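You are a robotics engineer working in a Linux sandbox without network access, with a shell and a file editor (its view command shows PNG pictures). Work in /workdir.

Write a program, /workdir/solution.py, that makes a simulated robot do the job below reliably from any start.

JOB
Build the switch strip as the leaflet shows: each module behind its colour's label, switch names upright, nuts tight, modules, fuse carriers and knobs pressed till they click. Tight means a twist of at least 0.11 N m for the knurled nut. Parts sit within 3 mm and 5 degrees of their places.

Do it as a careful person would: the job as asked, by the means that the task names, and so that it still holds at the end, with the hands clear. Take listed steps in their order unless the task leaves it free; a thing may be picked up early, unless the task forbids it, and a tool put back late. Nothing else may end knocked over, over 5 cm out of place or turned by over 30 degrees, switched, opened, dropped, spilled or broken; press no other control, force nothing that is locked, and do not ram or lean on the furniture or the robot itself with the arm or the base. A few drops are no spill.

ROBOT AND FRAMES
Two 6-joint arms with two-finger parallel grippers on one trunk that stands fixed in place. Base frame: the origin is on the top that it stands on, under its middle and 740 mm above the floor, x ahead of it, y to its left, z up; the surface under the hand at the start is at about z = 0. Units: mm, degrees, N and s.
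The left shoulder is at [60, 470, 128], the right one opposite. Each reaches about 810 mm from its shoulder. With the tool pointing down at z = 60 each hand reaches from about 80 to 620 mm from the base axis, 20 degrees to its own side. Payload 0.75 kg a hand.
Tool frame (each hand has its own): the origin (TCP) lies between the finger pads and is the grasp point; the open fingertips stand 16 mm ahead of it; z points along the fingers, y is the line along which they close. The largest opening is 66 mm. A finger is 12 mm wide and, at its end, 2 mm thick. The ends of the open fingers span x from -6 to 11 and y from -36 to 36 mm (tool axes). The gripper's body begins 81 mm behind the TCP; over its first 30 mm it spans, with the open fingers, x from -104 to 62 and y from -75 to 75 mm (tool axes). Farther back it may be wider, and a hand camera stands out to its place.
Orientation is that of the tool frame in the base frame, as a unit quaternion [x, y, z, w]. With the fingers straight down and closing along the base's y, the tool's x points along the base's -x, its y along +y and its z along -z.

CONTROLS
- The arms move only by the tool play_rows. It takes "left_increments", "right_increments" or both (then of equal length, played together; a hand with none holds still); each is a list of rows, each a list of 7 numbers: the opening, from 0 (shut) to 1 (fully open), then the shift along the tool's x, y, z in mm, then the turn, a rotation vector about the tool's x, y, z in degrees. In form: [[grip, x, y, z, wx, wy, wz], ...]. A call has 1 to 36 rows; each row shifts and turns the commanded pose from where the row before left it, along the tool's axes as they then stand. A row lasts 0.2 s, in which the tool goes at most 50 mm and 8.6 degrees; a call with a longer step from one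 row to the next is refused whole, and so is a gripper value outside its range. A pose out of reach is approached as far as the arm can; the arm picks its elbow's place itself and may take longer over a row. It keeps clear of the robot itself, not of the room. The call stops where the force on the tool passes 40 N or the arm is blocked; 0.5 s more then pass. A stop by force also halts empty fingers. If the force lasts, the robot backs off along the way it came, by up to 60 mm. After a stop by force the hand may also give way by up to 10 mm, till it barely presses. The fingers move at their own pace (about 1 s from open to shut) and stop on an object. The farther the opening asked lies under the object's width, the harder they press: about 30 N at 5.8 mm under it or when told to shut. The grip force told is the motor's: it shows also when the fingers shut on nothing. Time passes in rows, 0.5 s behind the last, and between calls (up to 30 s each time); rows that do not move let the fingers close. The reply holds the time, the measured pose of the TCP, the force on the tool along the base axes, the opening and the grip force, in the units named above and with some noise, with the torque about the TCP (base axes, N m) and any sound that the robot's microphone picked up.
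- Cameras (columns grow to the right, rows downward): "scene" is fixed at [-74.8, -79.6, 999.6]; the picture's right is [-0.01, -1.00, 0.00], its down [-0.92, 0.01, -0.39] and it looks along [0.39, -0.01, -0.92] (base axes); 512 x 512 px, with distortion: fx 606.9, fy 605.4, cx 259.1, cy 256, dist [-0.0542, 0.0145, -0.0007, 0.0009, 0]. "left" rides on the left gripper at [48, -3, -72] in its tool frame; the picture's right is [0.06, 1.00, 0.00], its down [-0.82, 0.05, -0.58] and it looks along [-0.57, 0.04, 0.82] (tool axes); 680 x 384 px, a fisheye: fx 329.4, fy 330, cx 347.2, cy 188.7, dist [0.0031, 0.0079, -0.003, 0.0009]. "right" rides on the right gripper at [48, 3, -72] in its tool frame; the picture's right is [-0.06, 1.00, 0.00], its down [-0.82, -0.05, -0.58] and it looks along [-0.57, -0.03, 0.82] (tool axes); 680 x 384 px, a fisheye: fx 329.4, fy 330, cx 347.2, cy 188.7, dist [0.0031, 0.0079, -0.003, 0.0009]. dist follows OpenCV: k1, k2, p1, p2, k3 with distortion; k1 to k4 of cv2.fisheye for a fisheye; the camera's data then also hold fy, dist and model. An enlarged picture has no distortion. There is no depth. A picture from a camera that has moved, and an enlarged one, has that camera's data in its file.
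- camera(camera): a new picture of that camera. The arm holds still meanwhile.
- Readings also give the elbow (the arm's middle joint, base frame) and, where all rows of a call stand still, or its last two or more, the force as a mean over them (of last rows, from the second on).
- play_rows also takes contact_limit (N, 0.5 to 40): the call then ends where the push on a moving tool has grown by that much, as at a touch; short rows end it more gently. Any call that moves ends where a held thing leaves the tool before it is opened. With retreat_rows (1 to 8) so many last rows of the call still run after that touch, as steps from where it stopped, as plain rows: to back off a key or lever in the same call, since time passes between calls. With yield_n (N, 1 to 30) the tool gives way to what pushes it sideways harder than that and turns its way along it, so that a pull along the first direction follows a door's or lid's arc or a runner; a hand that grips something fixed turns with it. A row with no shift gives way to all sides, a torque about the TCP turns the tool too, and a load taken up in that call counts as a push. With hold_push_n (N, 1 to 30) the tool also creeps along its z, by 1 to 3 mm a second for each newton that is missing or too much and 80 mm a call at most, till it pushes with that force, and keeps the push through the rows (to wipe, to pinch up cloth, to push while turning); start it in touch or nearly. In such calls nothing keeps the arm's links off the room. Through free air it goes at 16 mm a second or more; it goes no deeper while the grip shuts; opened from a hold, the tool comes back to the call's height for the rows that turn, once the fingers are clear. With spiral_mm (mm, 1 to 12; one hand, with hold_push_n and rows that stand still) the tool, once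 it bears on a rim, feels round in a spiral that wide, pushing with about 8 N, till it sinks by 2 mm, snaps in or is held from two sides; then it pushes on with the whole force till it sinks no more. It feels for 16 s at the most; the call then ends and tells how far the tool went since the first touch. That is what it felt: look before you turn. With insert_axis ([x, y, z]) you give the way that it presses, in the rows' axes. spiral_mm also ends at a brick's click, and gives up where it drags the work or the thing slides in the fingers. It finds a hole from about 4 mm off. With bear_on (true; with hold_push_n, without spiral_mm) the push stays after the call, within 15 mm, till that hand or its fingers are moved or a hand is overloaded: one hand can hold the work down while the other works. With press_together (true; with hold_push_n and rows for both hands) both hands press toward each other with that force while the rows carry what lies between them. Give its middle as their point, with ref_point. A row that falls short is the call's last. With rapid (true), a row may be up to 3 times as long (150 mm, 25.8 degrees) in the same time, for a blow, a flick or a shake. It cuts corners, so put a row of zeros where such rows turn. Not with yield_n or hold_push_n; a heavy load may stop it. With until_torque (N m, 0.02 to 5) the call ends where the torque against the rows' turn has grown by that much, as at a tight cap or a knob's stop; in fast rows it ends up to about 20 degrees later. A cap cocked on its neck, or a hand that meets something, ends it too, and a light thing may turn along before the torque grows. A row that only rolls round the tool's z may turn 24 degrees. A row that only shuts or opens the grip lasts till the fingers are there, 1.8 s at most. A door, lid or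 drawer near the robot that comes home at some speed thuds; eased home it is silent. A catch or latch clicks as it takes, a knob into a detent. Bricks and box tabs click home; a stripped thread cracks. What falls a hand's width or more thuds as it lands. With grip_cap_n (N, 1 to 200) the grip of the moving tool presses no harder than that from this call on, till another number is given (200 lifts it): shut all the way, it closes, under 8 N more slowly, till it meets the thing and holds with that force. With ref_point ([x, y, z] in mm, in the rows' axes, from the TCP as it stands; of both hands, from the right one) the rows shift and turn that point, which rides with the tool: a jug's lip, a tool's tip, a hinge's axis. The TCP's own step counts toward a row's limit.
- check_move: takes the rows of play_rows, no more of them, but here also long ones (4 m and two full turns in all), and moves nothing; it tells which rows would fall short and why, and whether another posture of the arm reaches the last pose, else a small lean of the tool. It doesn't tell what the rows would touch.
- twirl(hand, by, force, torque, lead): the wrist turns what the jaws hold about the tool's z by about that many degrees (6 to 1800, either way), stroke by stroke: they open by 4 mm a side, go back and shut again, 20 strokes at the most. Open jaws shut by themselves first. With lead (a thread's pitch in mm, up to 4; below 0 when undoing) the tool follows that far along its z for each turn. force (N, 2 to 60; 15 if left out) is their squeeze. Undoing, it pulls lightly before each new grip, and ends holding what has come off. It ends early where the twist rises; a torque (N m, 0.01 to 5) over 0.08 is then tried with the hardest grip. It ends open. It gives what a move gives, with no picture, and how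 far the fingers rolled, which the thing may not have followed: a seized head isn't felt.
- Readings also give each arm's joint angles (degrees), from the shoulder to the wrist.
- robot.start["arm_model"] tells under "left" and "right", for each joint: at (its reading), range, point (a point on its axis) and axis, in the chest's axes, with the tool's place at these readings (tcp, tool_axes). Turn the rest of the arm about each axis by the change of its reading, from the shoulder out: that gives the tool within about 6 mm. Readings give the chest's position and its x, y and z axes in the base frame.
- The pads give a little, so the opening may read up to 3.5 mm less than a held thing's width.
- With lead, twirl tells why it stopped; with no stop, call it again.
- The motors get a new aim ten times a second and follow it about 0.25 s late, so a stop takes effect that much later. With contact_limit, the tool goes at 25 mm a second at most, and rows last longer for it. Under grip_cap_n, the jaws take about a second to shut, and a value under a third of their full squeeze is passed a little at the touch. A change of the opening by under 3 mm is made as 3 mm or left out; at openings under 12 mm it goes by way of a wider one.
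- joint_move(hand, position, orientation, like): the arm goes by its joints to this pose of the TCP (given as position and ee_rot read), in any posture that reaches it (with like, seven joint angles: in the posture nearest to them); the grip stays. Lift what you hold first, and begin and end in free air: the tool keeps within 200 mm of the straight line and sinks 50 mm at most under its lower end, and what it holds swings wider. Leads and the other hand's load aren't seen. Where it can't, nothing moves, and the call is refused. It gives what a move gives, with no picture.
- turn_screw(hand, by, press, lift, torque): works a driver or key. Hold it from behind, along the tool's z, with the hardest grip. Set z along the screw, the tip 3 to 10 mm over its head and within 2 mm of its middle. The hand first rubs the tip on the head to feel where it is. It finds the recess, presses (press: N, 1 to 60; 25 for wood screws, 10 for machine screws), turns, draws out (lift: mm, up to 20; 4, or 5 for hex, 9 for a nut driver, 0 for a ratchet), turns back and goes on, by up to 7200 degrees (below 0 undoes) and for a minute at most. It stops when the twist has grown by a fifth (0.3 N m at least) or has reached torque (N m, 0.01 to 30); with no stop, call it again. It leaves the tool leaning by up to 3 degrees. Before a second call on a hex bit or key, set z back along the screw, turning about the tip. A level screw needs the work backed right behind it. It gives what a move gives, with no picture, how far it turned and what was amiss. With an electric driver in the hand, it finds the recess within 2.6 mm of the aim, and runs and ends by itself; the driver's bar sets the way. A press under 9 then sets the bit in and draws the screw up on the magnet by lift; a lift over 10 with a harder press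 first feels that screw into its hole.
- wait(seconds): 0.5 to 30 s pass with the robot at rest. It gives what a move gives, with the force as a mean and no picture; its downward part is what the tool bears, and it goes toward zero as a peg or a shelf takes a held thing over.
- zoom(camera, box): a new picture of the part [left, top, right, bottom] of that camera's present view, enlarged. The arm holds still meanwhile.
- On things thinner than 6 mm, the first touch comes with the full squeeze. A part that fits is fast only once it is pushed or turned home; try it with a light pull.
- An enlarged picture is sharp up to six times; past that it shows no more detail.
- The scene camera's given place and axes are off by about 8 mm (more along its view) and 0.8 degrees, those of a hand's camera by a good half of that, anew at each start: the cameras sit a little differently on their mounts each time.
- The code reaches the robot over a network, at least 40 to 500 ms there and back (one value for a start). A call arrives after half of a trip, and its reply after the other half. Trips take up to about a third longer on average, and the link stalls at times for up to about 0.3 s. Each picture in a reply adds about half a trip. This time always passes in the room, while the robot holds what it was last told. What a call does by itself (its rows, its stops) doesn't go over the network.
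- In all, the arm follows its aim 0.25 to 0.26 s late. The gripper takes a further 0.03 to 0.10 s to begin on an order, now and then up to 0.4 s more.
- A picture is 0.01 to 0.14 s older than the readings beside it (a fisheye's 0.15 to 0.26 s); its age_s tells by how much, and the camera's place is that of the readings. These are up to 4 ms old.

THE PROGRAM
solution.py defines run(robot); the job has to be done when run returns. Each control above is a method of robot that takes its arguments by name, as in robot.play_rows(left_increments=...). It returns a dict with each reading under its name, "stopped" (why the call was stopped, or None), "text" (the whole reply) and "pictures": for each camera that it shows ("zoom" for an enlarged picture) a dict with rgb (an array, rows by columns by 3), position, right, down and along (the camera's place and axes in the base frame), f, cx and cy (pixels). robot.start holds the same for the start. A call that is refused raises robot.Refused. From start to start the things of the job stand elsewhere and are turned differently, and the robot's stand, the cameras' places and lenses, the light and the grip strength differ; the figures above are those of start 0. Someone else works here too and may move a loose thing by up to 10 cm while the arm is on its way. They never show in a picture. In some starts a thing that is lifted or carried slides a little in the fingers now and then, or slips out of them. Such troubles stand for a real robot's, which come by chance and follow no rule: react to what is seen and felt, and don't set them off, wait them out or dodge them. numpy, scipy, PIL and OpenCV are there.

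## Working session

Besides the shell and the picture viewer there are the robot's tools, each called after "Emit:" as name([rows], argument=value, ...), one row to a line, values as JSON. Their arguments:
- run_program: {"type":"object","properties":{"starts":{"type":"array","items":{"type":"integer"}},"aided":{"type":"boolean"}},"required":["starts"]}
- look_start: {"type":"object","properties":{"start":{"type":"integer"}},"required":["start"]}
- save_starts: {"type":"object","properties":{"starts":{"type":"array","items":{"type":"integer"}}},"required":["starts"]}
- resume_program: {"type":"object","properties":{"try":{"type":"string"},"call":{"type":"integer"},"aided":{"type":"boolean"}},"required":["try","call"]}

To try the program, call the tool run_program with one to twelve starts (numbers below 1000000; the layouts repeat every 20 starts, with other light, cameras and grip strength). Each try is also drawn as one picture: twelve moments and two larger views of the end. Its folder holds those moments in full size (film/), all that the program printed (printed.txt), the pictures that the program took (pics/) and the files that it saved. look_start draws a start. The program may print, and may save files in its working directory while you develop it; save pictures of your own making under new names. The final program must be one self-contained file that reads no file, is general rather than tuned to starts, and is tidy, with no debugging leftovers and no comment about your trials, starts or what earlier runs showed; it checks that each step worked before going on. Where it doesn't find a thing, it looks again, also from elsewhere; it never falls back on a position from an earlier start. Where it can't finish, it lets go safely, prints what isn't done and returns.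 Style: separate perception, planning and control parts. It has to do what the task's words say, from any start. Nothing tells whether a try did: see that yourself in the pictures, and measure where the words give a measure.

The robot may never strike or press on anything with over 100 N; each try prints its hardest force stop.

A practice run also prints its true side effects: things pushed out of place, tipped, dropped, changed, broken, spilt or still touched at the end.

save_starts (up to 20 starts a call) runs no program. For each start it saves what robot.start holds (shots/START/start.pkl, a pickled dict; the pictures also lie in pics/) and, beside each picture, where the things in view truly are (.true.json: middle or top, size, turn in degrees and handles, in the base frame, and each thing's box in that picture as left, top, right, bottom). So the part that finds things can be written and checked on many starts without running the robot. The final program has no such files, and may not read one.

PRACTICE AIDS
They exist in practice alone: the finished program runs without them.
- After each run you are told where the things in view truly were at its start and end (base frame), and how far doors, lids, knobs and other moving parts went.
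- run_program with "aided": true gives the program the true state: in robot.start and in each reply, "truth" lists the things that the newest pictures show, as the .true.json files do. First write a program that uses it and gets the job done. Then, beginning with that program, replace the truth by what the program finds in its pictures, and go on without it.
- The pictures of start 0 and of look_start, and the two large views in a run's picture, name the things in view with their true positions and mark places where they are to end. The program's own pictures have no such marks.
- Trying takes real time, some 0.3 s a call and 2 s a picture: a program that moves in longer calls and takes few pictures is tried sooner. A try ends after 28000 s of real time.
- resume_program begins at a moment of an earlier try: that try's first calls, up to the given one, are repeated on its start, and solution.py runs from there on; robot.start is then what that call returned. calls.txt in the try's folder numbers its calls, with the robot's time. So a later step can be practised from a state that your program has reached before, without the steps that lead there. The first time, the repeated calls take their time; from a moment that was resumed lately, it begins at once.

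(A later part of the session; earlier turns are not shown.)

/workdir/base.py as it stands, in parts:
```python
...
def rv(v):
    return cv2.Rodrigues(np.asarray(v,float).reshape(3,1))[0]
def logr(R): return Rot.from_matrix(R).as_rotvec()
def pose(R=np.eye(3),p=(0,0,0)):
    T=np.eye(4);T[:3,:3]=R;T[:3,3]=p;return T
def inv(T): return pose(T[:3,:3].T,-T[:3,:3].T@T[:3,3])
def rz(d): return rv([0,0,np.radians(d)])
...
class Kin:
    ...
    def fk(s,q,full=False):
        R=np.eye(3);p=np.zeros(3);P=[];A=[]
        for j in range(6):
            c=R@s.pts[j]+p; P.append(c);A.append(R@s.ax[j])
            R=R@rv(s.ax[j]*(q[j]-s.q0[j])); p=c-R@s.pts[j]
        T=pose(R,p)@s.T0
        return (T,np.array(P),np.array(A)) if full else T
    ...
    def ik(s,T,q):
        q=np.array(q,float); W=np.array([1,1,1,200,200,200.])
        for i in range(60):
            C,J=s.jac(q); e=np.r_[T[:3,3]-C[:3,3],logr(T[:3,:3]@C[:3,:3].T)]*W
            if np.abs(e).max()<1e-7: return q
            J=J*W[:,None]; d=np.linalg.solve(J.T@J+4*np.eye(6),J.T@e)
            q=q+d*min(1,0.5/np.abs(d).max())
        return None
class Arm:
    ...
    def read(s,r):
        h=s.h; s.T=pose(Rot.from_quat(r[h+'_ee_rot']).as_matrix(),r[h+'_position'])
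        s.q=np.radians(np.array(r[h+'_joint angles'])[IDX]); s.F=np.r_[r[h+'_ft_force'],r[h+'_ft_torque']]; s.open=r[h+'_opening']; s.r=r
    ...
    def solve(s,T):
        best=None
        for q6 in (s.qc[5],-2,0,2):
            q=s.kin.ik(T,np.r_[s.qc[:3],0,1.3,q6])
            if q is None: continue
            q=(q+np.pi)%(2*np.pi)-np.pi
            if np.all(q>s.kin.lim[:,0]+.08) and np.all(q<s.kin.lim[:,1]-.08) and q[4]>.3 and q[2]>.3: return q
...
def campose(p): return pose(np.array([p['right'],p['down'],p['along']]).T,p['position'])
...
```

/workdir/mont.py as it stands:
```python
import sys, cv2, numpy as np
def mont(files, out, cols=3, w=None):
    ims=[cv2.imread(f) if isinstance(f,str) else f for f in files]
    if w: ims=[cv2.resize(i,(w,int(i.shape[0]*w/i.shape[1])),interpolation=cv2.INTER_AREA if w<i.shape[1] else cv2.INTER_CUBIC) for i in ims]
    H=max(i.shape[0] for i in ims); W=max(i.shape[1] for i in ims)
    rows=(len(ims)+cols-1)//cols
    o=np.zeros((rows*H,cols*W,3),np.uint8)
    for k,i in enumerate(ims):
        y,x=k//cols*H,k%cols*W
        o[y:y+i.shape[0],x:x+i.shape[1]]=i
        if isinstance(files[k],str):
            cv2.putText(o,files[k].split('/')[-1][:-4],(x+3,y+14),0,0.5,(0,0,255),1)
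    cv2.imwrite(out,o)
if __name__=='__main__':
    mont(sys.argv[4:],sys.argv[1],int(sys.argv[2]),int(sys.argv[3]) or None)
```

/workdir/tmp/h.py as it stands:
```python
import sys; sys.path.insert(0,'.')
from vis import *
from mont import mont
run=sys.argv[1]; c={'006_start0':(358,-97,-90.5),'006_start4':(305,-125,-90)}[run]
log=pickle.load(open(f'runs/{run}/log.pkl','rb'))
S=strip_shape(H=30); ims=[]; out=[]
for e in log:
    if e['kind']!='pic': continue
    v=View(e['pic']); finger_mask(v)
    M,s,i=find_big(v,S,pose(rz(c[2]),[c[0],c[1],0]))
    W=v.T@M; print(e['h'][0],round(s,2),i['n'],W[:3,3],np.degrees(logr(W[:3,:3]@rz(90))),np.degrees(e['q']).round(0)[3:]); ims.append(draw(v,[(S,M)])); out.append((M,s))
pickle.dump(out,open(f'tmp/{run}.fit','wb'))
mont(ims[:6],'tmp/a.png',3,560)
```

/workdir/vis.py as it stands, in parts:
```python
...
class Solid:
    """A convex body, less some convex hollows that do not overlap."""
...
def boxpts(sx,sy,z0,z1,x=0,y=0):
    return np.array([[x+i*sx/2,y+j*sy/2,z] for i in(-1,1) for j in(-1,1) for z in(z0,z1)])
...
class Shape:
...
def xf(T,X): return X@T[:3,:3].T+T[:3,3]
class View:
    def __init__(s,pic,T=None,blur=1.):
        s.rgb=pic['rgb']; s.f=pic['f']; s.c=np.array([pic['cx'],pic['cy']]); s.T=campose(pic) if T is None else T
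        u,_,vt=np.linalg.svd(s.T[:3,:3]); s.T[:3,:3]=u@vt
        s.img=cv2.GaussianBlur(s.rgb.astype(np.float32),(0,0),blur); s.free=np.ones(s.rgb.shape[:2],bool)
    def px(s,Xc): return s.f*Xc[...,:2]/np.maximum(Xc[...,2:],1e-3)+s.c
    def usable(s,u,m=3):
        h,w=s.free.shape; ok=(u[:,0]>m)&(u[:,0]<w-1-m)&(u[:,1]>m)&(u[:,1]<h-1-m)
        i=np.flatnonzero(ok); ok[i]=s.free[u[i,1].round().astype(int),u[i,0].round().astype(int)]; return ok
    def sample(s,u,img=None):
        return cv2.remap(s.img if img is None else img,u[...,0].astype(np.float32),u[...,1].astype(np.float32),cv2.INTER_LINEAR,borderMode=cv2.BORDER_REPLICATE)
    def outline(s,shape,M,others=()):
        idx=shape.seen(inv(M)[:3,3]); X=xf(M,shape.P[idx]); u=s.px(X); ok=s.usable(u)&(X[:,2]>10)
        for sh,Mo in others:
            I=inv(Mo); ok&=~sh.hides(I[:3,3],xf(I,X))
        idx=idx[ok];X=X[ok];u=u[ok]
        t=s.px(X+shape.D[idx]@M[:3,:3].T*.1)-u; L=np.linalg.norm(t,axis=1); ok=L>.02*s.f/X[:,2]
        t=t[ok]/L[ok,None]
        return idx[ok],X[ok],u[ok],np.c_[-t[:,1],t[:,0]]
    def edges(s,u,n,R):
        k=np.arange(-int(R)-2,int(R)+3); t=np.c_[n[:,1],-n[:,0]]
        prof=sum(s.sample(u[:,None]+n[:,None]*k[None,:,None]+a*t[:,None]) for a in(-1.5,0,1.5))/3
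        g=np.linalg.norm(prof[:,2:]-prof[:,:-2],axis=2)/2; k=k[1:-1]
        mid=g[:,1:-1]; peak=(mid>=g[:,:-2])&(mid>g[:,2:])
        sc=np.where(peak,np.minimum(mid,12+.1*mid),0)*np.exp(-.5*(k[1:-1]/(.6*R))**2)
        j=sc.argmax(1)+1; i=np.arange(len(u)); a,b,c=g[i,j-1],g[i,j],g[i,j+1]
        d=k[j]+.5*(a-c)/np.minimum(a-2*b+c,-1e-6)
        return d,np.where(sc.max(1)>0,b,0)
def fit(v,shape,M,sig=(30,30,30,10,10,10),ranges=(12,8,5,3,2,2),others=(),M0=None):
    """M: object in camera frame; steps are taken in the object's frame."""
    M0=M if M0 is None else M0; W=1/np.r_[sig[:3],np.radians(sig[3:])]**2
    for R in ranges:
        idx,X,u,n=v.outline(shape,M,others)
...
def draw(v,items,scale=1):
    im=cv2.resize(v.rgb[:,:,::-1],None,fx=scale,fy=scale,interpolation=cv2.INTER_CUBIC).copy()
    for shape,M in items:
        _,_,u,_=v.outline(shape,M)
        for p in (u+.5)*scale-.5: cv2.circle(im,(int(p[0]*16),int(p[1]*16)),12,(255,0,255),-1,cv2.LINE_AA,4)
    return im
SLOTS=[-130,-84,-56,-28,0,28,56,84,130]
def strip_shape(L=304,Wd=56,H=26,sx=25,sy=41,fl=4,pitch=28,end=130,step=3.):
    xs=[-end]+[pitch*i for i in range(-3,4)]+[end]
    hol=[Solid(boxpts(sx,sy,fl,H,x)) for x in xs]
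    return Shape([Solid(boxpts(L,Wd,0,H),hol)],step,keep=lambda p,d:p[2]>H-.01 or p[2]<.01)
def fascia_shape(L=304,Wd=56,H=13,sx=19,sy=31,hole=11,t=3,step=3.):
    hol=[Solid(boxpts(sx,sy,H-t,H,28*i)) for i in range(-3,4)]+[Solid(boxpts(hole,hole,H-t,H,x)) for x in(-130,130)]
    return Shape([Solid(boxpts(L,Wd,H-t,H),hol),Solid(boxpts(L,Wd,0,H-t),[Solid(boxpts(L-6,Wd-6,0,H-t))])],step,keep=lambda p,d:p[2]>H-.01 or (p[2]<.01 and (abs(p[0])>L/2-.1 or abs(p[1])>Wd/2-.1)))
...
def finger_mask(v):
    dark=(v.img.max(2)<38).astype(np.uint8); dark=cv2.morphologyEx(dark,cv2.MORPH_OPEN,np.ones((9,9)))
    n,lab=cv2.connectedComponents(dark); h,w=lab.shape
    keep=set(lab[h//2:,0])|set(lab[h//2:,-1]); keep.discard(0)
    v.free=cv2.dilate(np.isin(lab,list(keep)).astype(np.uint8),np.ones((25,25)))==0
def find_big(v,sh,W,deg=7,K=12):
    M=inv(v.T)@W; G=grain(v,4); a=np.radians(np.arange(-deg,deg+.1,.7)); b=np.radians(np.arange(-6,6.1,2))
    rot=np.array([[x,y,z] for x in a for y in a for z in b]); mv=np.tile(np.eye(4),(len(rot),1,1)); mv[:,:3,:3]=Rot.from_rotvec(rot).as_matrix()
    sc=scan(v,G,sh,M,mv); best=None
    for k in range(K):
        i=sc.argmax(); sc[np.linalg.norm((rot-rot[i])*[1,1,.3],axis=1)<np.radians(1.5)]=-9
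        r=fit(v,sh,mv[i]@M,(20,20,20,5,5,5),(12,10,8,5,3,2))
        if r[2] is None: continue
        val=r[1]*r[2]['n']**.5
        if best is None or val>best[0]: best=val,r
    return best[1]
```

View /workdir/tmp/a.png

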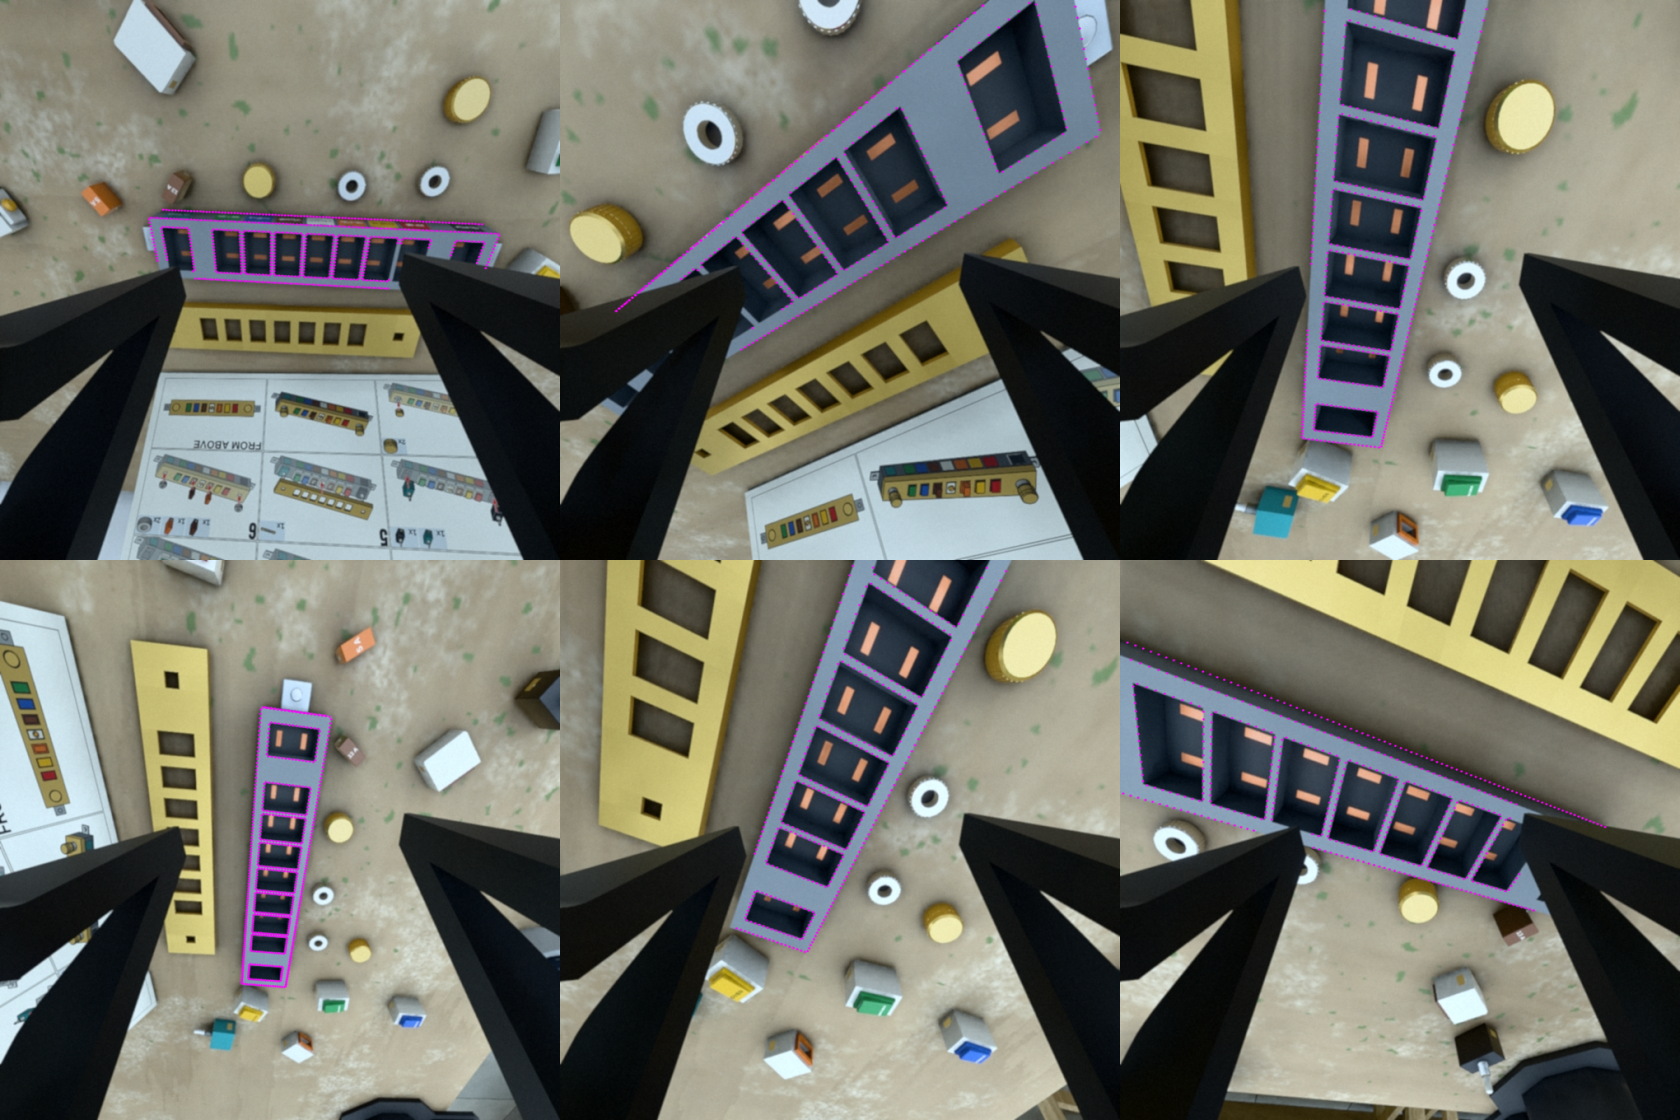

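```bash
cd /workdir; cat > dims.py <<'E'
from vis import *
from scipy.spatial import cKDTree
def refine(make,th,data,free=None,iters=4,ranges=(4,3,2),intr=False):
    """data: list of [view,M]"""
    th=dict(th); free=free or list(th)
    for it in range(iters):
        S=make(**th); dP=[]
        for k in free:
            S2=make(**{**th,k:th[k]+.01}); d,j=cKDTree(np.c_[S2.P,np.abs(S2.D)]).query(np.c_[S.P,np.abs(S.D)]); x=(S2.P[j]-S.P)/.01; x[d>.1]=0; dP.append(x)
        n=len(free)+3*intr; A=np.eye(n)*1e-1; b=np.zeros(n); sc=[]
        for d in data:
            v=d[0]; M,s,i=fit(v,S,d[1],ranges=ranges); d[1]=M; sc.append(s)
            if i is None: continue
            idx=i['idx'];nr=i['nrm']; X=xf(M,S.P[idx]); r=((i['tgt']-v.px(X))*nr).sum(1)
            a=np.c_[nr*v.f/X[:,2:],-(nr*X[:,:2]).sum(1)*v.f/X[:,2]**2]@M[:3,:3]
            Jp=np.c_[a,np.cross(S.P[idx],a)]; Jt=np.array([(a*p[idx]).sum(1) for p in dP]).T
            if intr: Jt=np.c_[Jt,((v.px(X)-v.c)*nr).sum(1)/100,nr]
            w=i['w']/(1+(r/(1.2 if it<iters-2 else .6))**2)**2
            Hp=Jp.T@(Jp*w[:,None])+np.eye(6)*1e-3; B=Jt.T@(Jp*w[:,None]); K=B@np.linalg.inv(Hp)
            A+=Jt.T@(Jt*w[:,None])-K@B.T; b+=Jt.T@(w*r)-K@(Jp.T@(w*r))
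        x=np.linalg.solve(A,b)
        for k,dx in zip(free,x): th[k]+=dx
    print('score',np.mean(sc).round(3),{k:(round(float(th[k]),2),round(float(s),2)) for k,s in zip(free,.4*np.sqrt(np.diag(np.linalg.inv(A))))},x[len(free):])
    return th
E
cat > tmp/h2.py <<'E'
import sys; sys.path.insert(0,'.')
from dims import *
def mk(L=304,Wd=56,H=30,sx=25,sy=41,fl=4,pitch=28,end=130,cx=14,cy=5,cd=10):
    xs=[-end]+[pitch*i for i in range(-3,4)]+[end]
    hol=[Solid(boxpts(sx,sy,-H+1,0,x)) for x in xs]
    cop=[Solid(boxpts(cx,cy,fl-30-.2,fl-30,x,y)) for x in xs for y in(-cd,cd)]
    sh=Shape([Solid(boxpts(L,Wd,-H,0),hol)],3.,keep=lambda p,d:p[2]>-.01 or p[2]<-H+.01 or abs(p[2]-fl+30)<.001,lines=[e for c in cop for e in c.edges])
    return sh
data=[];fd=[]
for run in ('006_start0',):
    log=[e for e in pickle.load(open(f'runs/{run}/log.pkl','rb')) if e['kind']=='pic']
    for e,(M,s) in zip(log,pickle.load(open(f'tmp/{run}.fit','rb'))):
        v=View(e['pic']); finger_mask(v); data.append([v,M@pose(p=[0,0,30])])
th=dict(L=304,Wd=56,H=30,sx=25,sy=41,fl=4,pitch=28,end=130,cx=14,cy=5,cd=10)
th=refine(mk,th,data,[k for k in th if k!='pitch'],6,(6,4,3))
th=refine(mk,th,data,[k for k in th if k!='pitch'],3,intr=True)
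cv2.imwrite('tmp/a.png',np.hstack([draw(data[k][0],[(mk(**th),data[k][1])],2)[:800,400:1200] for k in(2,4)]))
F=fascia_shape()
for v,M in data[:26]:
    Wg=v.T@M@inv(pose(rz(-90.5),[353,-97,30]))@pose(rz(-89),[446,-132,0])
    try: r=find_big(v,F,Wg,3,5)
    except Exception: continue
    if r[1]>.5 and r[2]['n']>250: fd.append([v,r[0]])
print(len(fd))
refine(fascia_shape,dict(L=304,Wd=56,H=13,sx=19,sy=31,hole=11),fd)
E
time python3 tmp/h2.py;  python3 tmp/h.py 006_start4 | cut -c1-60 | head -8
```

```text
score 0.91 {'L': (304.17, 0.03), 'Wd': (56.21, 0.01), 'H': (29.8, 0.04), 'sx': (24.35, 0.01), 'sy': (40.25, 0.01), 'fl': (8.1, 0.02), 'end': (130.01, 0.01), 'cx': (12.49, 0.01), 'cy': (4.52, 0.01), 'cd': (11.0, 0.0)} []
score 0.91 {'L': (304.15, 0.03), 'Wd': (56.25, 0.01), 'H': (29.91, 0.05), 'sx': (24.35, 0.01), 'sy': (40.27, 0.01), 'fl': (8.19, 0.02), 'end': (130.0, 0.01), 'cx': (12.47, 0.01), 'cy': (4.51, 0.01), 'cd': (11.0, 0.0)} [-0.09 -0.19 -0.09]
20
score 0.92 {'L': (304.54, 0.07), 'Wd': (56.0, 0.02), 'H': (13.6, 0.04), 'sx': (18.53, 0.01), 'sy': (30.22, 0.02), 'hole': (10.37, 0.05)} []
r 0.86 737 [ 318.92 -152.16    2.71] [-1.07 -4.04 -1.66] [-0
r 0.8 368 [ 306.24 -148.1    -1.12] [-1.43 -3.52 -0.72] [-0.
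r 0.68 496 [ 309.06 -119.5    -1.63] [-1.14 -3.11 -0.35] [ -
r 0.89 303 [ 309.05 -146.74   -3.85] [-1.41 -2.94 -1.64] [ -
r 0.96 636 [ 320.41 -157.14   -5.46] [-2.44 -3.46 -1.67] [  
r 0.84 737 [ 303.29 -151.35   -6.18] [-2.34  2.31 -2.38] [ 1
r 0.87 613 [ 314.06 -153.86   -7.54] [-2.72 -3.77 -0.95] [  
r 0.86 375 [ 309.03 -147.53   -0.89] [-1.47 -3.31 -0.73] [ -
real	0m11.724s
user	0m11.238s
sys	0m0.514s
```

```bash
cd /workdir; cat > tmp/kin.py <<'E'
import sys; sys.path.insert(0,'.')
from vis import *
from scipy.optimize import least_squares
def grav(kin,q):
    T,P,A=kin.fk(q,True)
    ms=[(0.8,P[1]+.62*(P[2]-P[1]),1),(0.79,P[2]+.54*(P[3]-P[2]),2),(0.32,P[3]+.37*(P[4]-P[3]),3),(0.41,P[4]+.44*(P[5]-P[4]),4),(0.42,xf(T,np.array([-34,0,-105.])),5),(0.17,xf(T,np.array([0,0,-60.])),5)]
    return np.array([sum(-9.81*m*np.cross(A[j],c-P[j])[2]/1000 for m,c,l in ms if l>=j) for j in range(6)])
if __name__=='__main__':
 for run in ('006_start0','006_start4'):
  full=pickle.load(open(f'runs/{run}/log.pkl','rb')); st=full[0]['start']
  fits=pickle.load(open(f'tmp/{run}.fit','rb')); k=0; D={'left':[],'right':[]}; last={}; dirs={}
  for e in full[1:]:
    if e['kind']=='move':
        h=e['h']; dirs.setdefault(h,np.zeros(6))
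        if h in last: dirs[h]=np.clip(dirs[h]+np.degrees(e['q']-last[h])/.5,-1,1)
        last[h]=e['q']
    else:
        M,s=fits[k];k+=1
        D[e['h']].append((e,M,dirs[e['h']].copy()))
  for h in ('right','left'):
    kin=Kin(st['arm_model'][h],np.array([0,0,128.]))
    mount=[inv(e['T'])@campose(e['pic']) for e,M,d in D[h]]
    mt=pose(Rot.from_matrix([m[:3,:3] for m in mount]).mean().as_matrix(),np.mean([m[:3,3] for m in mount],0))
    Q=[kin.ik(View(e['pic']).T@inv(mt),e['q']) for e,M,d in D[h]]; G=[grav(kin,q) for q in Q]
    for use in ([1,0,0,0],[1,1,0,0],[1,1,1,0],[1,1,1,1]):
      def res(x,show=False):
        out=[]; S=pose(rz(x[2]),[x[0],x[1],0]); C=mt@pose(rv(np.radians(x[6:9])),x[3:6])
        for (e,M,d),q,g in zip(D[h],Q,G):
            dq=x[9:15]*use[0]+x[15:21]*g*use[1]+x[21:27]*np.tanh(g/.02)*use[2]+x[27:33]*d*use[3]
            T=kin.fk(q+np.radians(dq)); Tt=S@inv(M)@inv(C)
            r=np.r_[T[:3,3]-Tt[:3,3],np.degrees(logr(T[:3,:3]@Tt[:3,:3].T))*3]; out.append(r)
            if show: print(r/[1,1,1,3,3,3],g,d)
        return np.r_[np.concatenate(out),x[3:6]/30,x[6:9]/3,x[9:]/10]
      x0=np.zeros(33); W=View(D[h][0][0]['pic']).T@D[h][0][1]; x0[:3]=W[0,3],W[1,3],-90
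      s=least_squares(res,x0,loss='soft_l1',f_scale=1.); x=s.x
      print(run,h,use,'rms',np.sqrt((s.fun[:6*len(Q)].reshape(-1,6)**2).mean(0))/[1,1,1,3,3,3])
    print('  S',x[:3],'cam',x[3:9],'\n  off',x[9:15],'comp',x[15:21],'\n  gback',x[21:27],'mback',x[27:33])
    if run=='006_start4' and h=='right': res(x,True)
E
python3 tmp/kin.py
```

```text
006_start0 right [1, 0, 0, 0] rms [4.77 1.34 1.09 0.45 1.95 0.11]
006_start0 right [1, 1, 0, 0] rms [4.6  1.28 1.04 0.46 2.   0.1 ]
006_start0 right [1, 1, 1, 0] rms [4.57 1.31 1.03 0.46 2.   0.1 ]
006_start0 right [1, 1, 1, 1] rms [4.57 1.3  1.01 0.48 1.99 0.1 ]
  S [308.81 -74.8  -85.22] cam [-1.7   4.77  4.44  0.59  0.01  0.06] 
  off [ 6.03  0.02  0.24 -2.45  2.6   0.32] comp [-0.   -0.01 -0.21 -0.66  2.39  0.02] 
  gback [ 0.    0.02  0.24  0.09 -0.09  0.71] mback [ 0.   -0.05 -0.07  0.02  0.05 -0.03]
006_start0 left [1, 0, 0, 0] rms [1.37 0.94 0.51 0.27 0.57 0.09]
006_start0 left [1, 1, 0, 0] rms [1.35 0.93 0.45 0.28 0.55 0.13]
006_start0 left [1, 1, 1, 0] rms [1.34 0.96 0.45 0.28 0.55 0.12]
006_start0 left [1, 1, 1, 1] rms [1.38 1.03 0.47 0.26 0.53 0.12]
  S [ 354.32 -101.47  -90.49] cam [-2.58  7.57 -0.55  0.63 -0.03  0.11] 
  off [ 1.62  0.36 -0.06 -3.43 -3.55 -0.94] comp [-0.   -0.05  0.1  -1.19 -0.53 -0.01] 
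  gback [ 0.    0.36 -0.06  0.03 -0.04 -0.39] mback [ 0.01 -0.   -0.01  0.    0.06 -0.01]
006_start4 right [1, 0, 0, 0] rms [4.7  7.63 1.68 0.19 1.44 0.09]
006_start4 right [1, 1, 0, 0] rms [4.71 7.62 1.54 0.18 1.43 0.09]
006_start4 right [1, 1, 1, 0] rms [4.7  7.58 1.54 0.19 1.43 0.09]
006_start4 right [1, 1, 1, 1] rms [4.78 7.64 1.46 0.18 1.42 0.08]
  S [ 291.55 -136.97  -88.84] cam [ 0.93  1.24 -3.61  0.17  0.04 -0.23] 
  off [ 0.03  0.9  -0.6   3.89  0.95 -2.33] comp [-0.   -0.14  0.08 -1.22 -1.76  0.  ] 
  gback [ 0.    0.9  -0.6  -0.01  0.08  0.27] mback [-0.06 -0.02  0.03 -0.03  0.04 -0.03]
[-1.36  0.76 -0.32 -0.19 -0.16  0.06] [ 0.    6.71  4.58  0.13  0.07 -0.  ] [0. 0. 0. 0. 0. 0.]
[-0.    0.2   0.95  0.06  0.01 -0.07] [ 0.    9.16  4.39  0.14 -0.   -0.  ] [-1.   1.  -1.   0.2 -1.   1. ]
[-0.46 27.21 -0.28  0.22  0.39 -0.13] [ 0.    7.8   4.39 -0.09  0.09  0.  ] [-1. -1.  1.  0. -1. -1.]
[ 0.59 -0.67  0.28  0.35  0.47  0.11] [ 0.   10.01  4.63 -0.08  0.12 -0.  ] [-1.   1.  -1.   0.4  1.   1. ]
[-0.06  0.4   0.26 -0.31 -0.1   0.05] [ 0.    5.72  4.6  -0.12  0.08 -0.  ] [-1.  -1.   1.   0.8  1.  -1. ]
[18.44  0.78 -5.47 -0.13  4.97 -0.04] [ 0.    9.43  4.51 -0.07  0.06  0.  ] [ 1.  1. -1.  1. -1.  1.]
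[-0.43  0.28  0.95 -0.15 -0.64 -0.03] [ 0.    6.8   4.45 -0.14 -0.03  0.  ] [-1. -1.  1. -1. -1. -1.]
[ 0.65 -0.57  0.43  0.07  0.24 -0.17] [ 0.    8.53  4.49 -0.11  0.07  0.  ] [ 1.  1. -1. -1. -1.  1.]
[-0.14 -0.68  0.11 -0.03 -0.3  -0.1 ] [ 0.    7.75  4.2  -0.06 -0.13  0.  ] [-1. -1.  1. -1. -1. -1.]
[ 3.64 27.63 -2.99 -0.3   2.42  0.09] [ 0.    8.12  4.29  0.03 -0.14  0.  ] [-1.   1.  -1.  -0.8  1.   1. ]
[-0.3  -0.08 -0.26 -0.13 -0.05 -0.06] [ 0.    7.18  4.48  0.14 -0.04 -0.  ] [ 1.  -1.   0.8 -1.   1.  -1. ]
[-0.45 -0.28  0.88  0.16 -0.14  0.12] [ 0.    8.89  4.35 -0.06 -0.13  0.  ] [-1.  1. -1. -1.  1. -1.]
[-0.69 -1.21  0.14  0.45 -0.21  0.08] [ 0.    9.1   4.51  0.14 -0.    0.  ] [ 1.  1.  1. -1. -1.  1.]
[ 0.18 -0.65  0.07 -0.09  0.06 -0.02] [ 0.    7.51  4.32  0.13  0.04 -0.  ] [-1.  -1.   1.  -0.8 -1.  -1. ]
[-13.17   0.36  -3.43  -0.13  -3.9   -0.03] [ 0.    9.57  4.31  0.11 -0.1   0.  ] [ 1.  1. -1. -1.  1.  1.]
[ 0.92 -0.33 -0.03  0.05  0.82  0.02] [ 0.    9.17  4.36 -0.02 -0.14  0.  ] [-1.  -1.   1.  -0.6 -1.  -1. ]
[-1.16 -0.47  0.19  0.11 -0.39  0.  ] [ 0.    9.07  4.42 -0.11 -0.05  0.  ] [-1. -1.  1. -1. -1.  1.]
[ 0.29 -0.48 -0.   -0.    0.07  0.01] [ 0.    8.17  4.56 -0.04  0.13 -0.  ] [-1.  -1.   1.   0.6 -1.   1. ]
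[-0.66  0.09  0.78  0.04 -0.34  0.14] [ 0.    8.46  4.3  -0.09 -0.1   0.  ] [-0.8  1.  -1.   0.8  1.  -1. ]
[ 0.24  2.14 -0.17 -0.22  0.13  0.15] [ 0.   11.01  4.32  0.04 -0.14  0.  ] [ 1.   1.  -1.   0.8 -1.   1. ]
[ 5.26  0.81 -0.3  -0.26  1.67  0.02] [ 0.    7.49  4.65  0.04  0.13 -0.  ] [-1.  -1.   1.   0.6 -1.  -1. ]
[ 5.67 -0.52 -0.02  0.08  1.33 -0.03] [ 0.    8.95  4.51 -0.1   0.09  0.  ] [ 1.   1.  -1.   0.6  1.  -1. ]
[-0.05  0.18 -0.49  0.04 -0.05  0.08] [ 0.    8.25  4.54 -0.1   0.08  0.  ] [-1.  -1.   1.   0.6 -1.  -1. ]
[ 0.07 -0.87  0.78  0.08 -0.29 -0.08] [ 0.    9.15  4.61  0.05  0.14 -0.  ] [ 1.   1.   1.   0.6 -1.   1. ]
[-0.27 -1.05  0.5   0.04 -0.49 -0.09] [ 0.    8.7   4.28 -0.08 -0.12  0.  ] [-1.  -1.   1.   0.6 -1.  -1. ]
[-1.    0.12 -0.1   0.03 -0.25  0.02] [ 0.    8.86  4.41 -0.13 -0.06  0.  ] [ 1.  -0.6 -1.   0.4  1.   1. ]
006_start4 left [1, 0, 0, 0] rms [ 5.17 16.02  4.47  0.97  2.32  0.26]
006_start4 left [1, 1, 0, 0] rms [ 5.16 15.98  4.45  0.94  2.33  0.23]
006_start4 left [1, 1, 1, 0] rms [ 5.07 15.95  4.46  0.91  2.37  0.23]
006_start4 left [1, 1, 1, 1] rms [ 4.4  14.21  4.13  1.27  2.37  0.21]
  S [ 214.62 -153.1   -92.68] cam [ 0.97  3.99  4.93  0.97  0.65 -0.07] 
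  off [ 8.88 -0.44  3.22 -1.26 -0.7   5.22] comp [-0.   -0.07 -0.62  5.74 -8.07  0.03] 
  gback [ 0.   -0.44  3.22 -0.27  1.16  1.4 ] mback [-0.17 -0.33 -0.55 -0.04 -1.31 -0.12]
```

```bash
cd /workdir; python3 - <<'E'
import re
s=open('vis.py').read()
s=s.replace("s.img=cv2.GaussianBlur(s.rgb.astype(np.float32),(0,0),blur);","s.img=cv2.GaussianBlur(s.rgb.astype(np.float32),(0,0),blur); s.lin=cv2.GaussianBlur((s.rgb.astype(np.float32)/255)**GAMMA[0],(0,0),blur);")
s=s.replace("class View:","GAMMA=[2.2]\nclass View:")
s=s.replace("""        d=k[j]+.5*(a-c)/np.minimum(a-2*b+c,-1e-6)
        return d,np.where(sc.max(1)>0,b,0)""","""        d=k[j]+.5*(a-c)/np.minimum(a-2*b+c,-1e-6)
        if R<=3:
            prof=sum(s.sample(u[:,None]+n[:,None]*(d[:,None]+np.arange(-2,3))[...,None]+a*t[:,None],s.lin) for a in(-1.5,0,1.5))
            h=np.linalg.norm(prof[:,2:]-prof[:,:-2],axis=2)+1e-6; h=np.log(h)
            d=d+np.clip(.5*(h[:,0]-h[:,2])/np.minimum(h[:,0]-2*h[:,1]+h[:,2],-1e-6),-1,1)
        return d,np.where(sc.max(1)>0,b,0)""")
open('vis.py','w').write(s)
E
cat > tmp/h3.py <<'E'
import sys; sys.path.insert(0,'.')
from dims import *
import vis
def mk(L=304,Wd=56,H=30,sx=25,sy=41,fl=4,pitch=28,end=130,cx=14,cy=5,cd=10,lw=24,l0=9,l1=28):
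    xs=[-end]+[pitch*i for i in range(-3,4)]+[end]
    hol=[Solid(boxpts(sx,sy,-H+1,0,x)) for x in xs]
    cop=[Solid(boxpts(cx,cy,fl-30-.2,fl-30,x,y)) for x in xs for y in(-cd,cd)]
    sh=Shape([Solid(boxpts(L,Wd,-H,0),hol)],3.,keep=lambda p,d:p[2]>-.01 or p[2]<-H+.01 or abs(p[2]-fl+30)<.001,lines=[e for c in cop for e in c.edges])
    return sh
for run in ('006_start0','006_start4'):
  for gam in (1,1.6,2.2):
    vis.GAMMA[0]=gam; data=[]
    log=[e for e in pickle.load(open(f'runs/{run}/log.pkl','rb')) if e['kind']=='pic']
    for e,(M,s) in list(zip(log,pickle.load(open(f'tmp/{run}.fit','rb'))))[:26]:
        v=View(e['pic']); finger_mask(v); data.append([v,M@pose(p=[0,0,30])])
    th=dict(L=304,Wd=56,H=30,sx=24.5,sy=40.5,fl=8,pitch=28,end=130,cx=12.5,cy=4.5,cd=11)
    th=refine(mk,th,data,[k for k in th if k not in('pitch','end','cd')],4,(6,4,3),intr=True)
E
python3 tmp/h3.py
```

```text
score 0.899 {'L': (304.18, 0.03), 'Wd': (56.25, 0.01), 'H': (29.92, 0.09), 'sx': (24.33, 0.01), 'sy': (40.25, 0.01), 'fl': (8.23, 0.03), 'cx': (12.48, 0.01), 'cy': (4.54, 0.01)} [-0.14 -0.27 -0.33]
score 0.908 {'L': (304.1, 0.03), 'Wd': (56.16, 0.01), 'H': (30.39, 0.1), 'sx': (24.52, 0.01), 'sy': (40.47, 0.01), 'fl': (8.17, 0.03), 'cx': (12.26, 0.02), 'cy': (4.33, 0.01)} [-0.14 -0.4  -0.46]
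score 0.91 {'L': (304.03, 0.03), 'Wd': (56.06, 0.01), 'H': (30.73, 0.1), 'sx': (24.66, 0.01), 'sy': (40.64, 0.01), 'fl': (8.14, 0.03), 'cx': (12.06, 0.02), 'cy': (4.13, 0.01)} [-0.13 -0.46 -0.48]
score 0.886 {'L': (304.06, 0.03), 'Wd': (56.08, 0.01), 'H': (30.52, 0.11), 'sx': (24.64, 0.01), 'sy': (40.59, 0.01), 'fl': (8.17, 0.03), 'cx': (12.2, 0.02), 'cy': (4.21, 0.01)} [-0.12 -0.37 -0.59]
score 0.884 {'L': (304.05, 0.03), 'Wd': (56.07, 0.01), 'H': (30.7, 0.11), 'sx': (24.64, 0.01), 'sy': (40.6, 0.01), 'fl': (8.17, 0.03), 'cx': (12.16, 0.02), 'cy': (4.18, 0.01)} [-0.14 -0.36 -0.64]
score 0.882 {'L': (304.04, 0.03), 'Wd': (56.07, 0.01), 'H': (30.82, 0.11), 'sx': (24.64, 0.01), 'sy': (40.6, 0.01), 'fl': (8.16, 0.03), 'cx': (12.11, 0.02), 'cy': (4.14, 0.01)} [-0.16 -0.33 -0.64]
```

```bash
cd /workdir; python3 - <<'E'
s=open('vis.py').read()
s=s.replace("s.c=np.array([pic['cx'],pic['cy']])","s.c=np.array([pic['cx'],pic['cy']])-.5")
a=s.index("def strip_shape"); b=s.index("def fascia_shape")
s=s[:a]+'''def strip_shape(step=3.):
    hol=[Solid(boxpts(24.6,40.6,8,30,x)) for x in SLOTS]
    cop=[Solid(boxpts(12,4,8,8.15,x,y)) for x in SLOTS for y in(-11,11)]
    return Shape([Solid(boxpts(304,56,0,30),hol)],step,keep=lambda p,d:p[2]>29.99 or abs(p[2]-8.15)<.001,lines=[e for c in cop for e in c.edges])
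'''+s[b:]
s=s.replace("r=fit(v,sh,mv[i]@M,(20,20,20,5,5,5),(12,10,8,5,3,2))","r=fit(v,sh,mv[i]@M,(20,20,20,5,5,5),(12,10,8,5,3,2))")
s=s.replace("val=r[1]*r[2]['n']**.5","val=(r[1]-.6)*r[2]['n']").replace("    return best[1]\n","    return fit(v,sh,best[1][0],(20,20,20,10,10,10),(6,5,4,3,3,2,2))\n")
open('vis.py','w').write(s)
E
sed -i "s/strip_shape(H=30)/strip_shape()/; s/(358,-97,-90.5)/(345,-85,-90.5)/; s/(305,-125,-90)/(305,-145,-90)/" tmp/h.py; python3 tmp/h.py 006_start0 | awk '{printf "%s ",$2}'; echo;  python3 tmp/h.py 006_start4 | awk '{printf "%s ",$2}'; echo; python3 tmp/kin.py
```

```text
0.93 0.95 0.99 0.98 0.99 0.99 0.99 0.97 0.98 0.99 0.99 0.98 0.99 0.98 0.96 0.99 0.96 0.99 0.95 0.99 0.98 0.95 0.99 0.99 0.71 0.98 0.9 0.96 0.98 0.98 0.98 0.95 0.98 0.97 0.99 0.99 0.98 0.96 0.97 0.98 
0.89 0.91 0.98 0.99 0.99 0.99 0.99 0.97 0.91 0.99 0.97 0.85 0.88 0.95 0.98 0.94 0.99 0.96 0.98 0.99 0.94 0.99 0.99 0.97 0.95 0.98 0.98 0.83 0.96 0.95 0.93 0.99 0.94 0.98 0.8 0.99 0.97 0.97 0.95 0.99 
006_start0 right [1, 0, 0, 0] rms [0.76 5.76 0.71 0.08 0.12 0.13]
006_start0 right [1, 1, 0, 0] rms [0.7  5.1  0.43 0.14 0.13 0.12]
006_start0 right [1, 1, 1, 0] rms [0.7  5.07 0.43 0.14 0.13 0.12]
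006_start0 right [1, 1, 1, 1] rms [0.68 5.02 0.42 0.15 0.13 0.1 ]
  S [294.64 -67.13 -82.83] cam [-2.57  5.92  1.49  0.31  0.12  0.06] 
  off [ 7.56  0.54 -0.01 -1.83  2.88 -0.42] comp [ 0.   -0.05 -0.17  1.48  1.61 -0.  ] 
  gback [ 0.    0.54 -0.01 -0.03 -0.02 -0.08] mback [-0.04 -0.02 -0.01  0.    0.02 -0.  ]
006_start0 left [1, 0, 0, 0] rms [0.21 0.17 0.16 0.06 0.07 0.03]
006_start0 left [1, 1, 0, 0] rms [0.2  0.17 0.14 0.06 0.07 0.03]
006_start0 left [1, 1, 1, 0] rms [0.19 0.16 0.14 0.06 0.07 0.03]
006_start0 left [1, 1, 1, 1] rms [0.18 0.17 0.14 0.06 0.07 0.03]
  S [371.16 -91.17 -88.92] cam [-3.15  5.77  0.66  0.35  0.09  0.2 ] 
  off [-0.    0.05  0.04 -3.66 -3.29 -0.98] comp [ 0.   -0.    0.05 -0.02 -0.15 -0.01] 
  gback [ 0.    0.05  0.04 -0.    0.   -0.35] mback [-0.01 -0.   -0.02 -0.    0.01 -0.  ]
006_start4 right [1, 0, 0, 0] rms [0.55 0.35 0.27 0.06 0.1  0.09]
006_start4 right [1, 1, 0, 0] rms [0.56 0.32 0.25 0.06 0.1  0.09]
006_start4 right [1, 1, 1, 0] rms [0.56 0.31 0.25 0.06 0.1  0.09]
006_start4 right [1, 1, 1, 1] rms [0.51 0.34 0.25 0.06 0.09 0.08]
  S [ 289.09 -141.66  -89.  ] cam [ 0.75 -1.39  0.91  0.01  0.01 -0.25] 
  off [-0.12 -0.11 -0.04  3.96  1.38 -2.29] comp [ 0.   -0.02 -0.02  0.43  0.21 -0.  ] 
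  gback [ 0.   -0.11 -0.04  0.    0.02  0.05] mback [-0.03 -0.01 -0.   -0.02 -0.01 -0.01]
[-1.93  0.02 -0.66 -0.06 -0.28  0.07] [ 0.    6.71  4.58  0.13  0.07 -0.  ] [0. 0. 0. 0. 0. 0.]
[ 0.05  0.11  0.14  0.04 -0.07 -0.12] [ 0.    9.16  4.39  0.14 -0.   -0.  ] [-1.   1.  -1.   0.2 -1.   1. ]
[ 0.    0.03 -0.16 -0.13 -0.08 -0.08] [ 0.    7.8   4.39 -0.09  0.09  0.  ] [-1. -1.  1.  0. -1. -1.]
[ 0.13  0.57 -0.05 -0.06  0.05  0.09] [ 0.   10.01  4.63 -0.08  0.12 -0.  ] [-1.   1.  -1.   0.4  1.   1. ]
[-0.33  0.66  0.5  -0.09 -0.05  0.06] [ 0.    5.72  4.6  -0.12  0.08 -0.  ] [-1.  -1.   1.   0.8  1.  -1. ]
[ 0.12 -0.03  0.08 -0.03  0.03  0.05] [ 0.    9.43  4.51 -0.07  0.06  0.  ] [ 1.  1. -1.  1. -1.  1.]
[ 0.05  0.62  0.23 -0.01 -0.04 -0.03] [ 0.    6.8   4.45 -0.14 -0.03  0.  ] [-1. -1.  1. -1. -1. -1.]
[ 0.15 -0.24 -0.07 -0.11 -0.06 -0.09] [ 0.    8.53  4.49 -0.11  0.07  0.  ] [ 1.  1. -1. -1. -1.  1.]
[ 0.42 -0.2  -0.07  0.    0.06 -0.1 ] [ 0.    7.75  4.2  -0.06 -0.13  0.  ] [-1. -1.  1. -1. -1. -1.]
[ 0.2  -0.09  0.11  0.08 -0.   -0.06] [ 0.    8.12  4.29  0.03 -0.14  0.  ] [-1.   1.  -1.  -0.8  1.   1. ]
[-0.77 -0.45 -0.38  0.01 -0.15  0.02] [ 0.    7.18  4.48  0.14 -0.04 -0.  ] [ 1.  -1.   0.8 -1.   1.  -1. ]
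[ 0.46 -0.03  0.14  0.07  0.18  0.09] [ 0.    8.89  4.35 -0.06 -0.13  0.  ] [-1.  1. -1. -1.  1. -1.]
[-0.62 -0.39 -0.44  0.1  -0.12  0.05] [ 0.    9.1   4.51  0.14 -0.    0.  ] [ 1.  1.  1. -1. -1.  1.]
[-0.03 -0.13  0.21  0.01 -0.09 -0.13] [ 0.    7.51  4.32  0.13  0.04 -0.  ] [-1.  -1.   1.  -0.8 -1.  -1. ]
[-0.4  -0.23 -0.16  0.06 -0.06  0.11] [ 0.    9.57  4.31  0.11 -0.1   0.  ] [ 1.  1. -1. -1.  1.  1.]
[ 0.02 -0.17  0.07  0.04  0.03 -0.02] [ 0.    9.17  4.36 -0.02 -0.14  0.  ] [-1.  -1.   1.  -0.6 -1.  -1. ]
[ 0.1  -0.16 -0.19 -0.01  0.04 -0.03] [ 0.    9.07  4.42 -0.11 -0.05  0.  ] [-1. -1.  1. -1. -1.  1.]
[ 0.    0.14  0.33 -0.09 -0.06 -0.04] [ 0.    8.17  4.56 -0.04  0.13 -0.  ] [-1.  -1.   1.   0.6 -1.   1. ]
[ 0.43  0.03 -0.04  0.02  0.13  0.1 ] [ 0.    8.46  4.3  -0.09 -0.1   0.  ] [-0.8  1.  -1.   0.8  1.  -1. ]
[ 0.25 -0.6   0.18  0.09 -0.1   0.06] [ 0.   11.01  4.32  0.04 -0.14  0.  ] [ 1.   1.  -1.   0.8 -1.   1. ]
[-0.47  0.44  0.16 -0.06 -0.05 -0.01] [ 0.    7.49  4.65  0.04  0.13 -0.  ] [-1.  -1.   1.   0.6 -1.  -1. ]
[ 0.49  0.1   0.08 -0.04  0.08  0.05] [ 0.    8.95  4.51 -0.1   0.09  0.  ] [ 1.   1.  -1.   0.6  1.  -1. ]
[-0.27  0.71  0.05 -0.08  0.02  0.12] [ 0.    8.25  4.54 -0.1   0.08  0.  ] [-1.  -1.   1.   0.6 -1.  -1. ]
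[ 0.42 -0.08  0.21 -0.05  0.02 -0.07] [ 0.    9.15  4.61  0.05  0.14 -0.  ] [ 1.   1.   1.   0.6 -1.   1. ]
[ 0.53 -0.47 -0.    0.03 -0.02 -0.1 ] [ 0.    8.7   4.28 -0.08 -0.12  0.  ] [-1.  -1.   1.   0.6 -1.  -1. ]
[-0.13  0.05 -0.32 -0.    0.09  0.02] [ 0.    8.86  4.41 -0.13 -0.06  0.  ] [ 1.  -0.6 -1.   0.4  1.   1. ]
006_start4 left [1, 0, 0, 0] rms [0.18 0.23 0.29 0.06 0.08 0.05]
006_start4 left [1, 1, 0, 0] rms [0.18 0.22 0.28 0.05 0.08 0.05]
006_start4 left [1, 1, 1, 0] rms [0.18 0.22 0.28 0.06 0.08 0.04]
006_start4 left [1, 1, 1, 1] rms [0.16 0.21 0.23 0.05 0.07 0.04]
  S [ 298.06 -149.07  -89.71] cam [ 2.05  1.38  6.25  0.29 -0.25 -0.17] 
  off [ 0.01  0.42  0.15 -0.9   1.47 -0.24] comp [-0.   -0.05 -0.06  0.15 -0.08  0.01] 
  gback [-0.    0.42  0.15  0.   -0.04  0.42] mback [-0.01 -0.01 -0.06  0.02 -0.02 -0.01]
```

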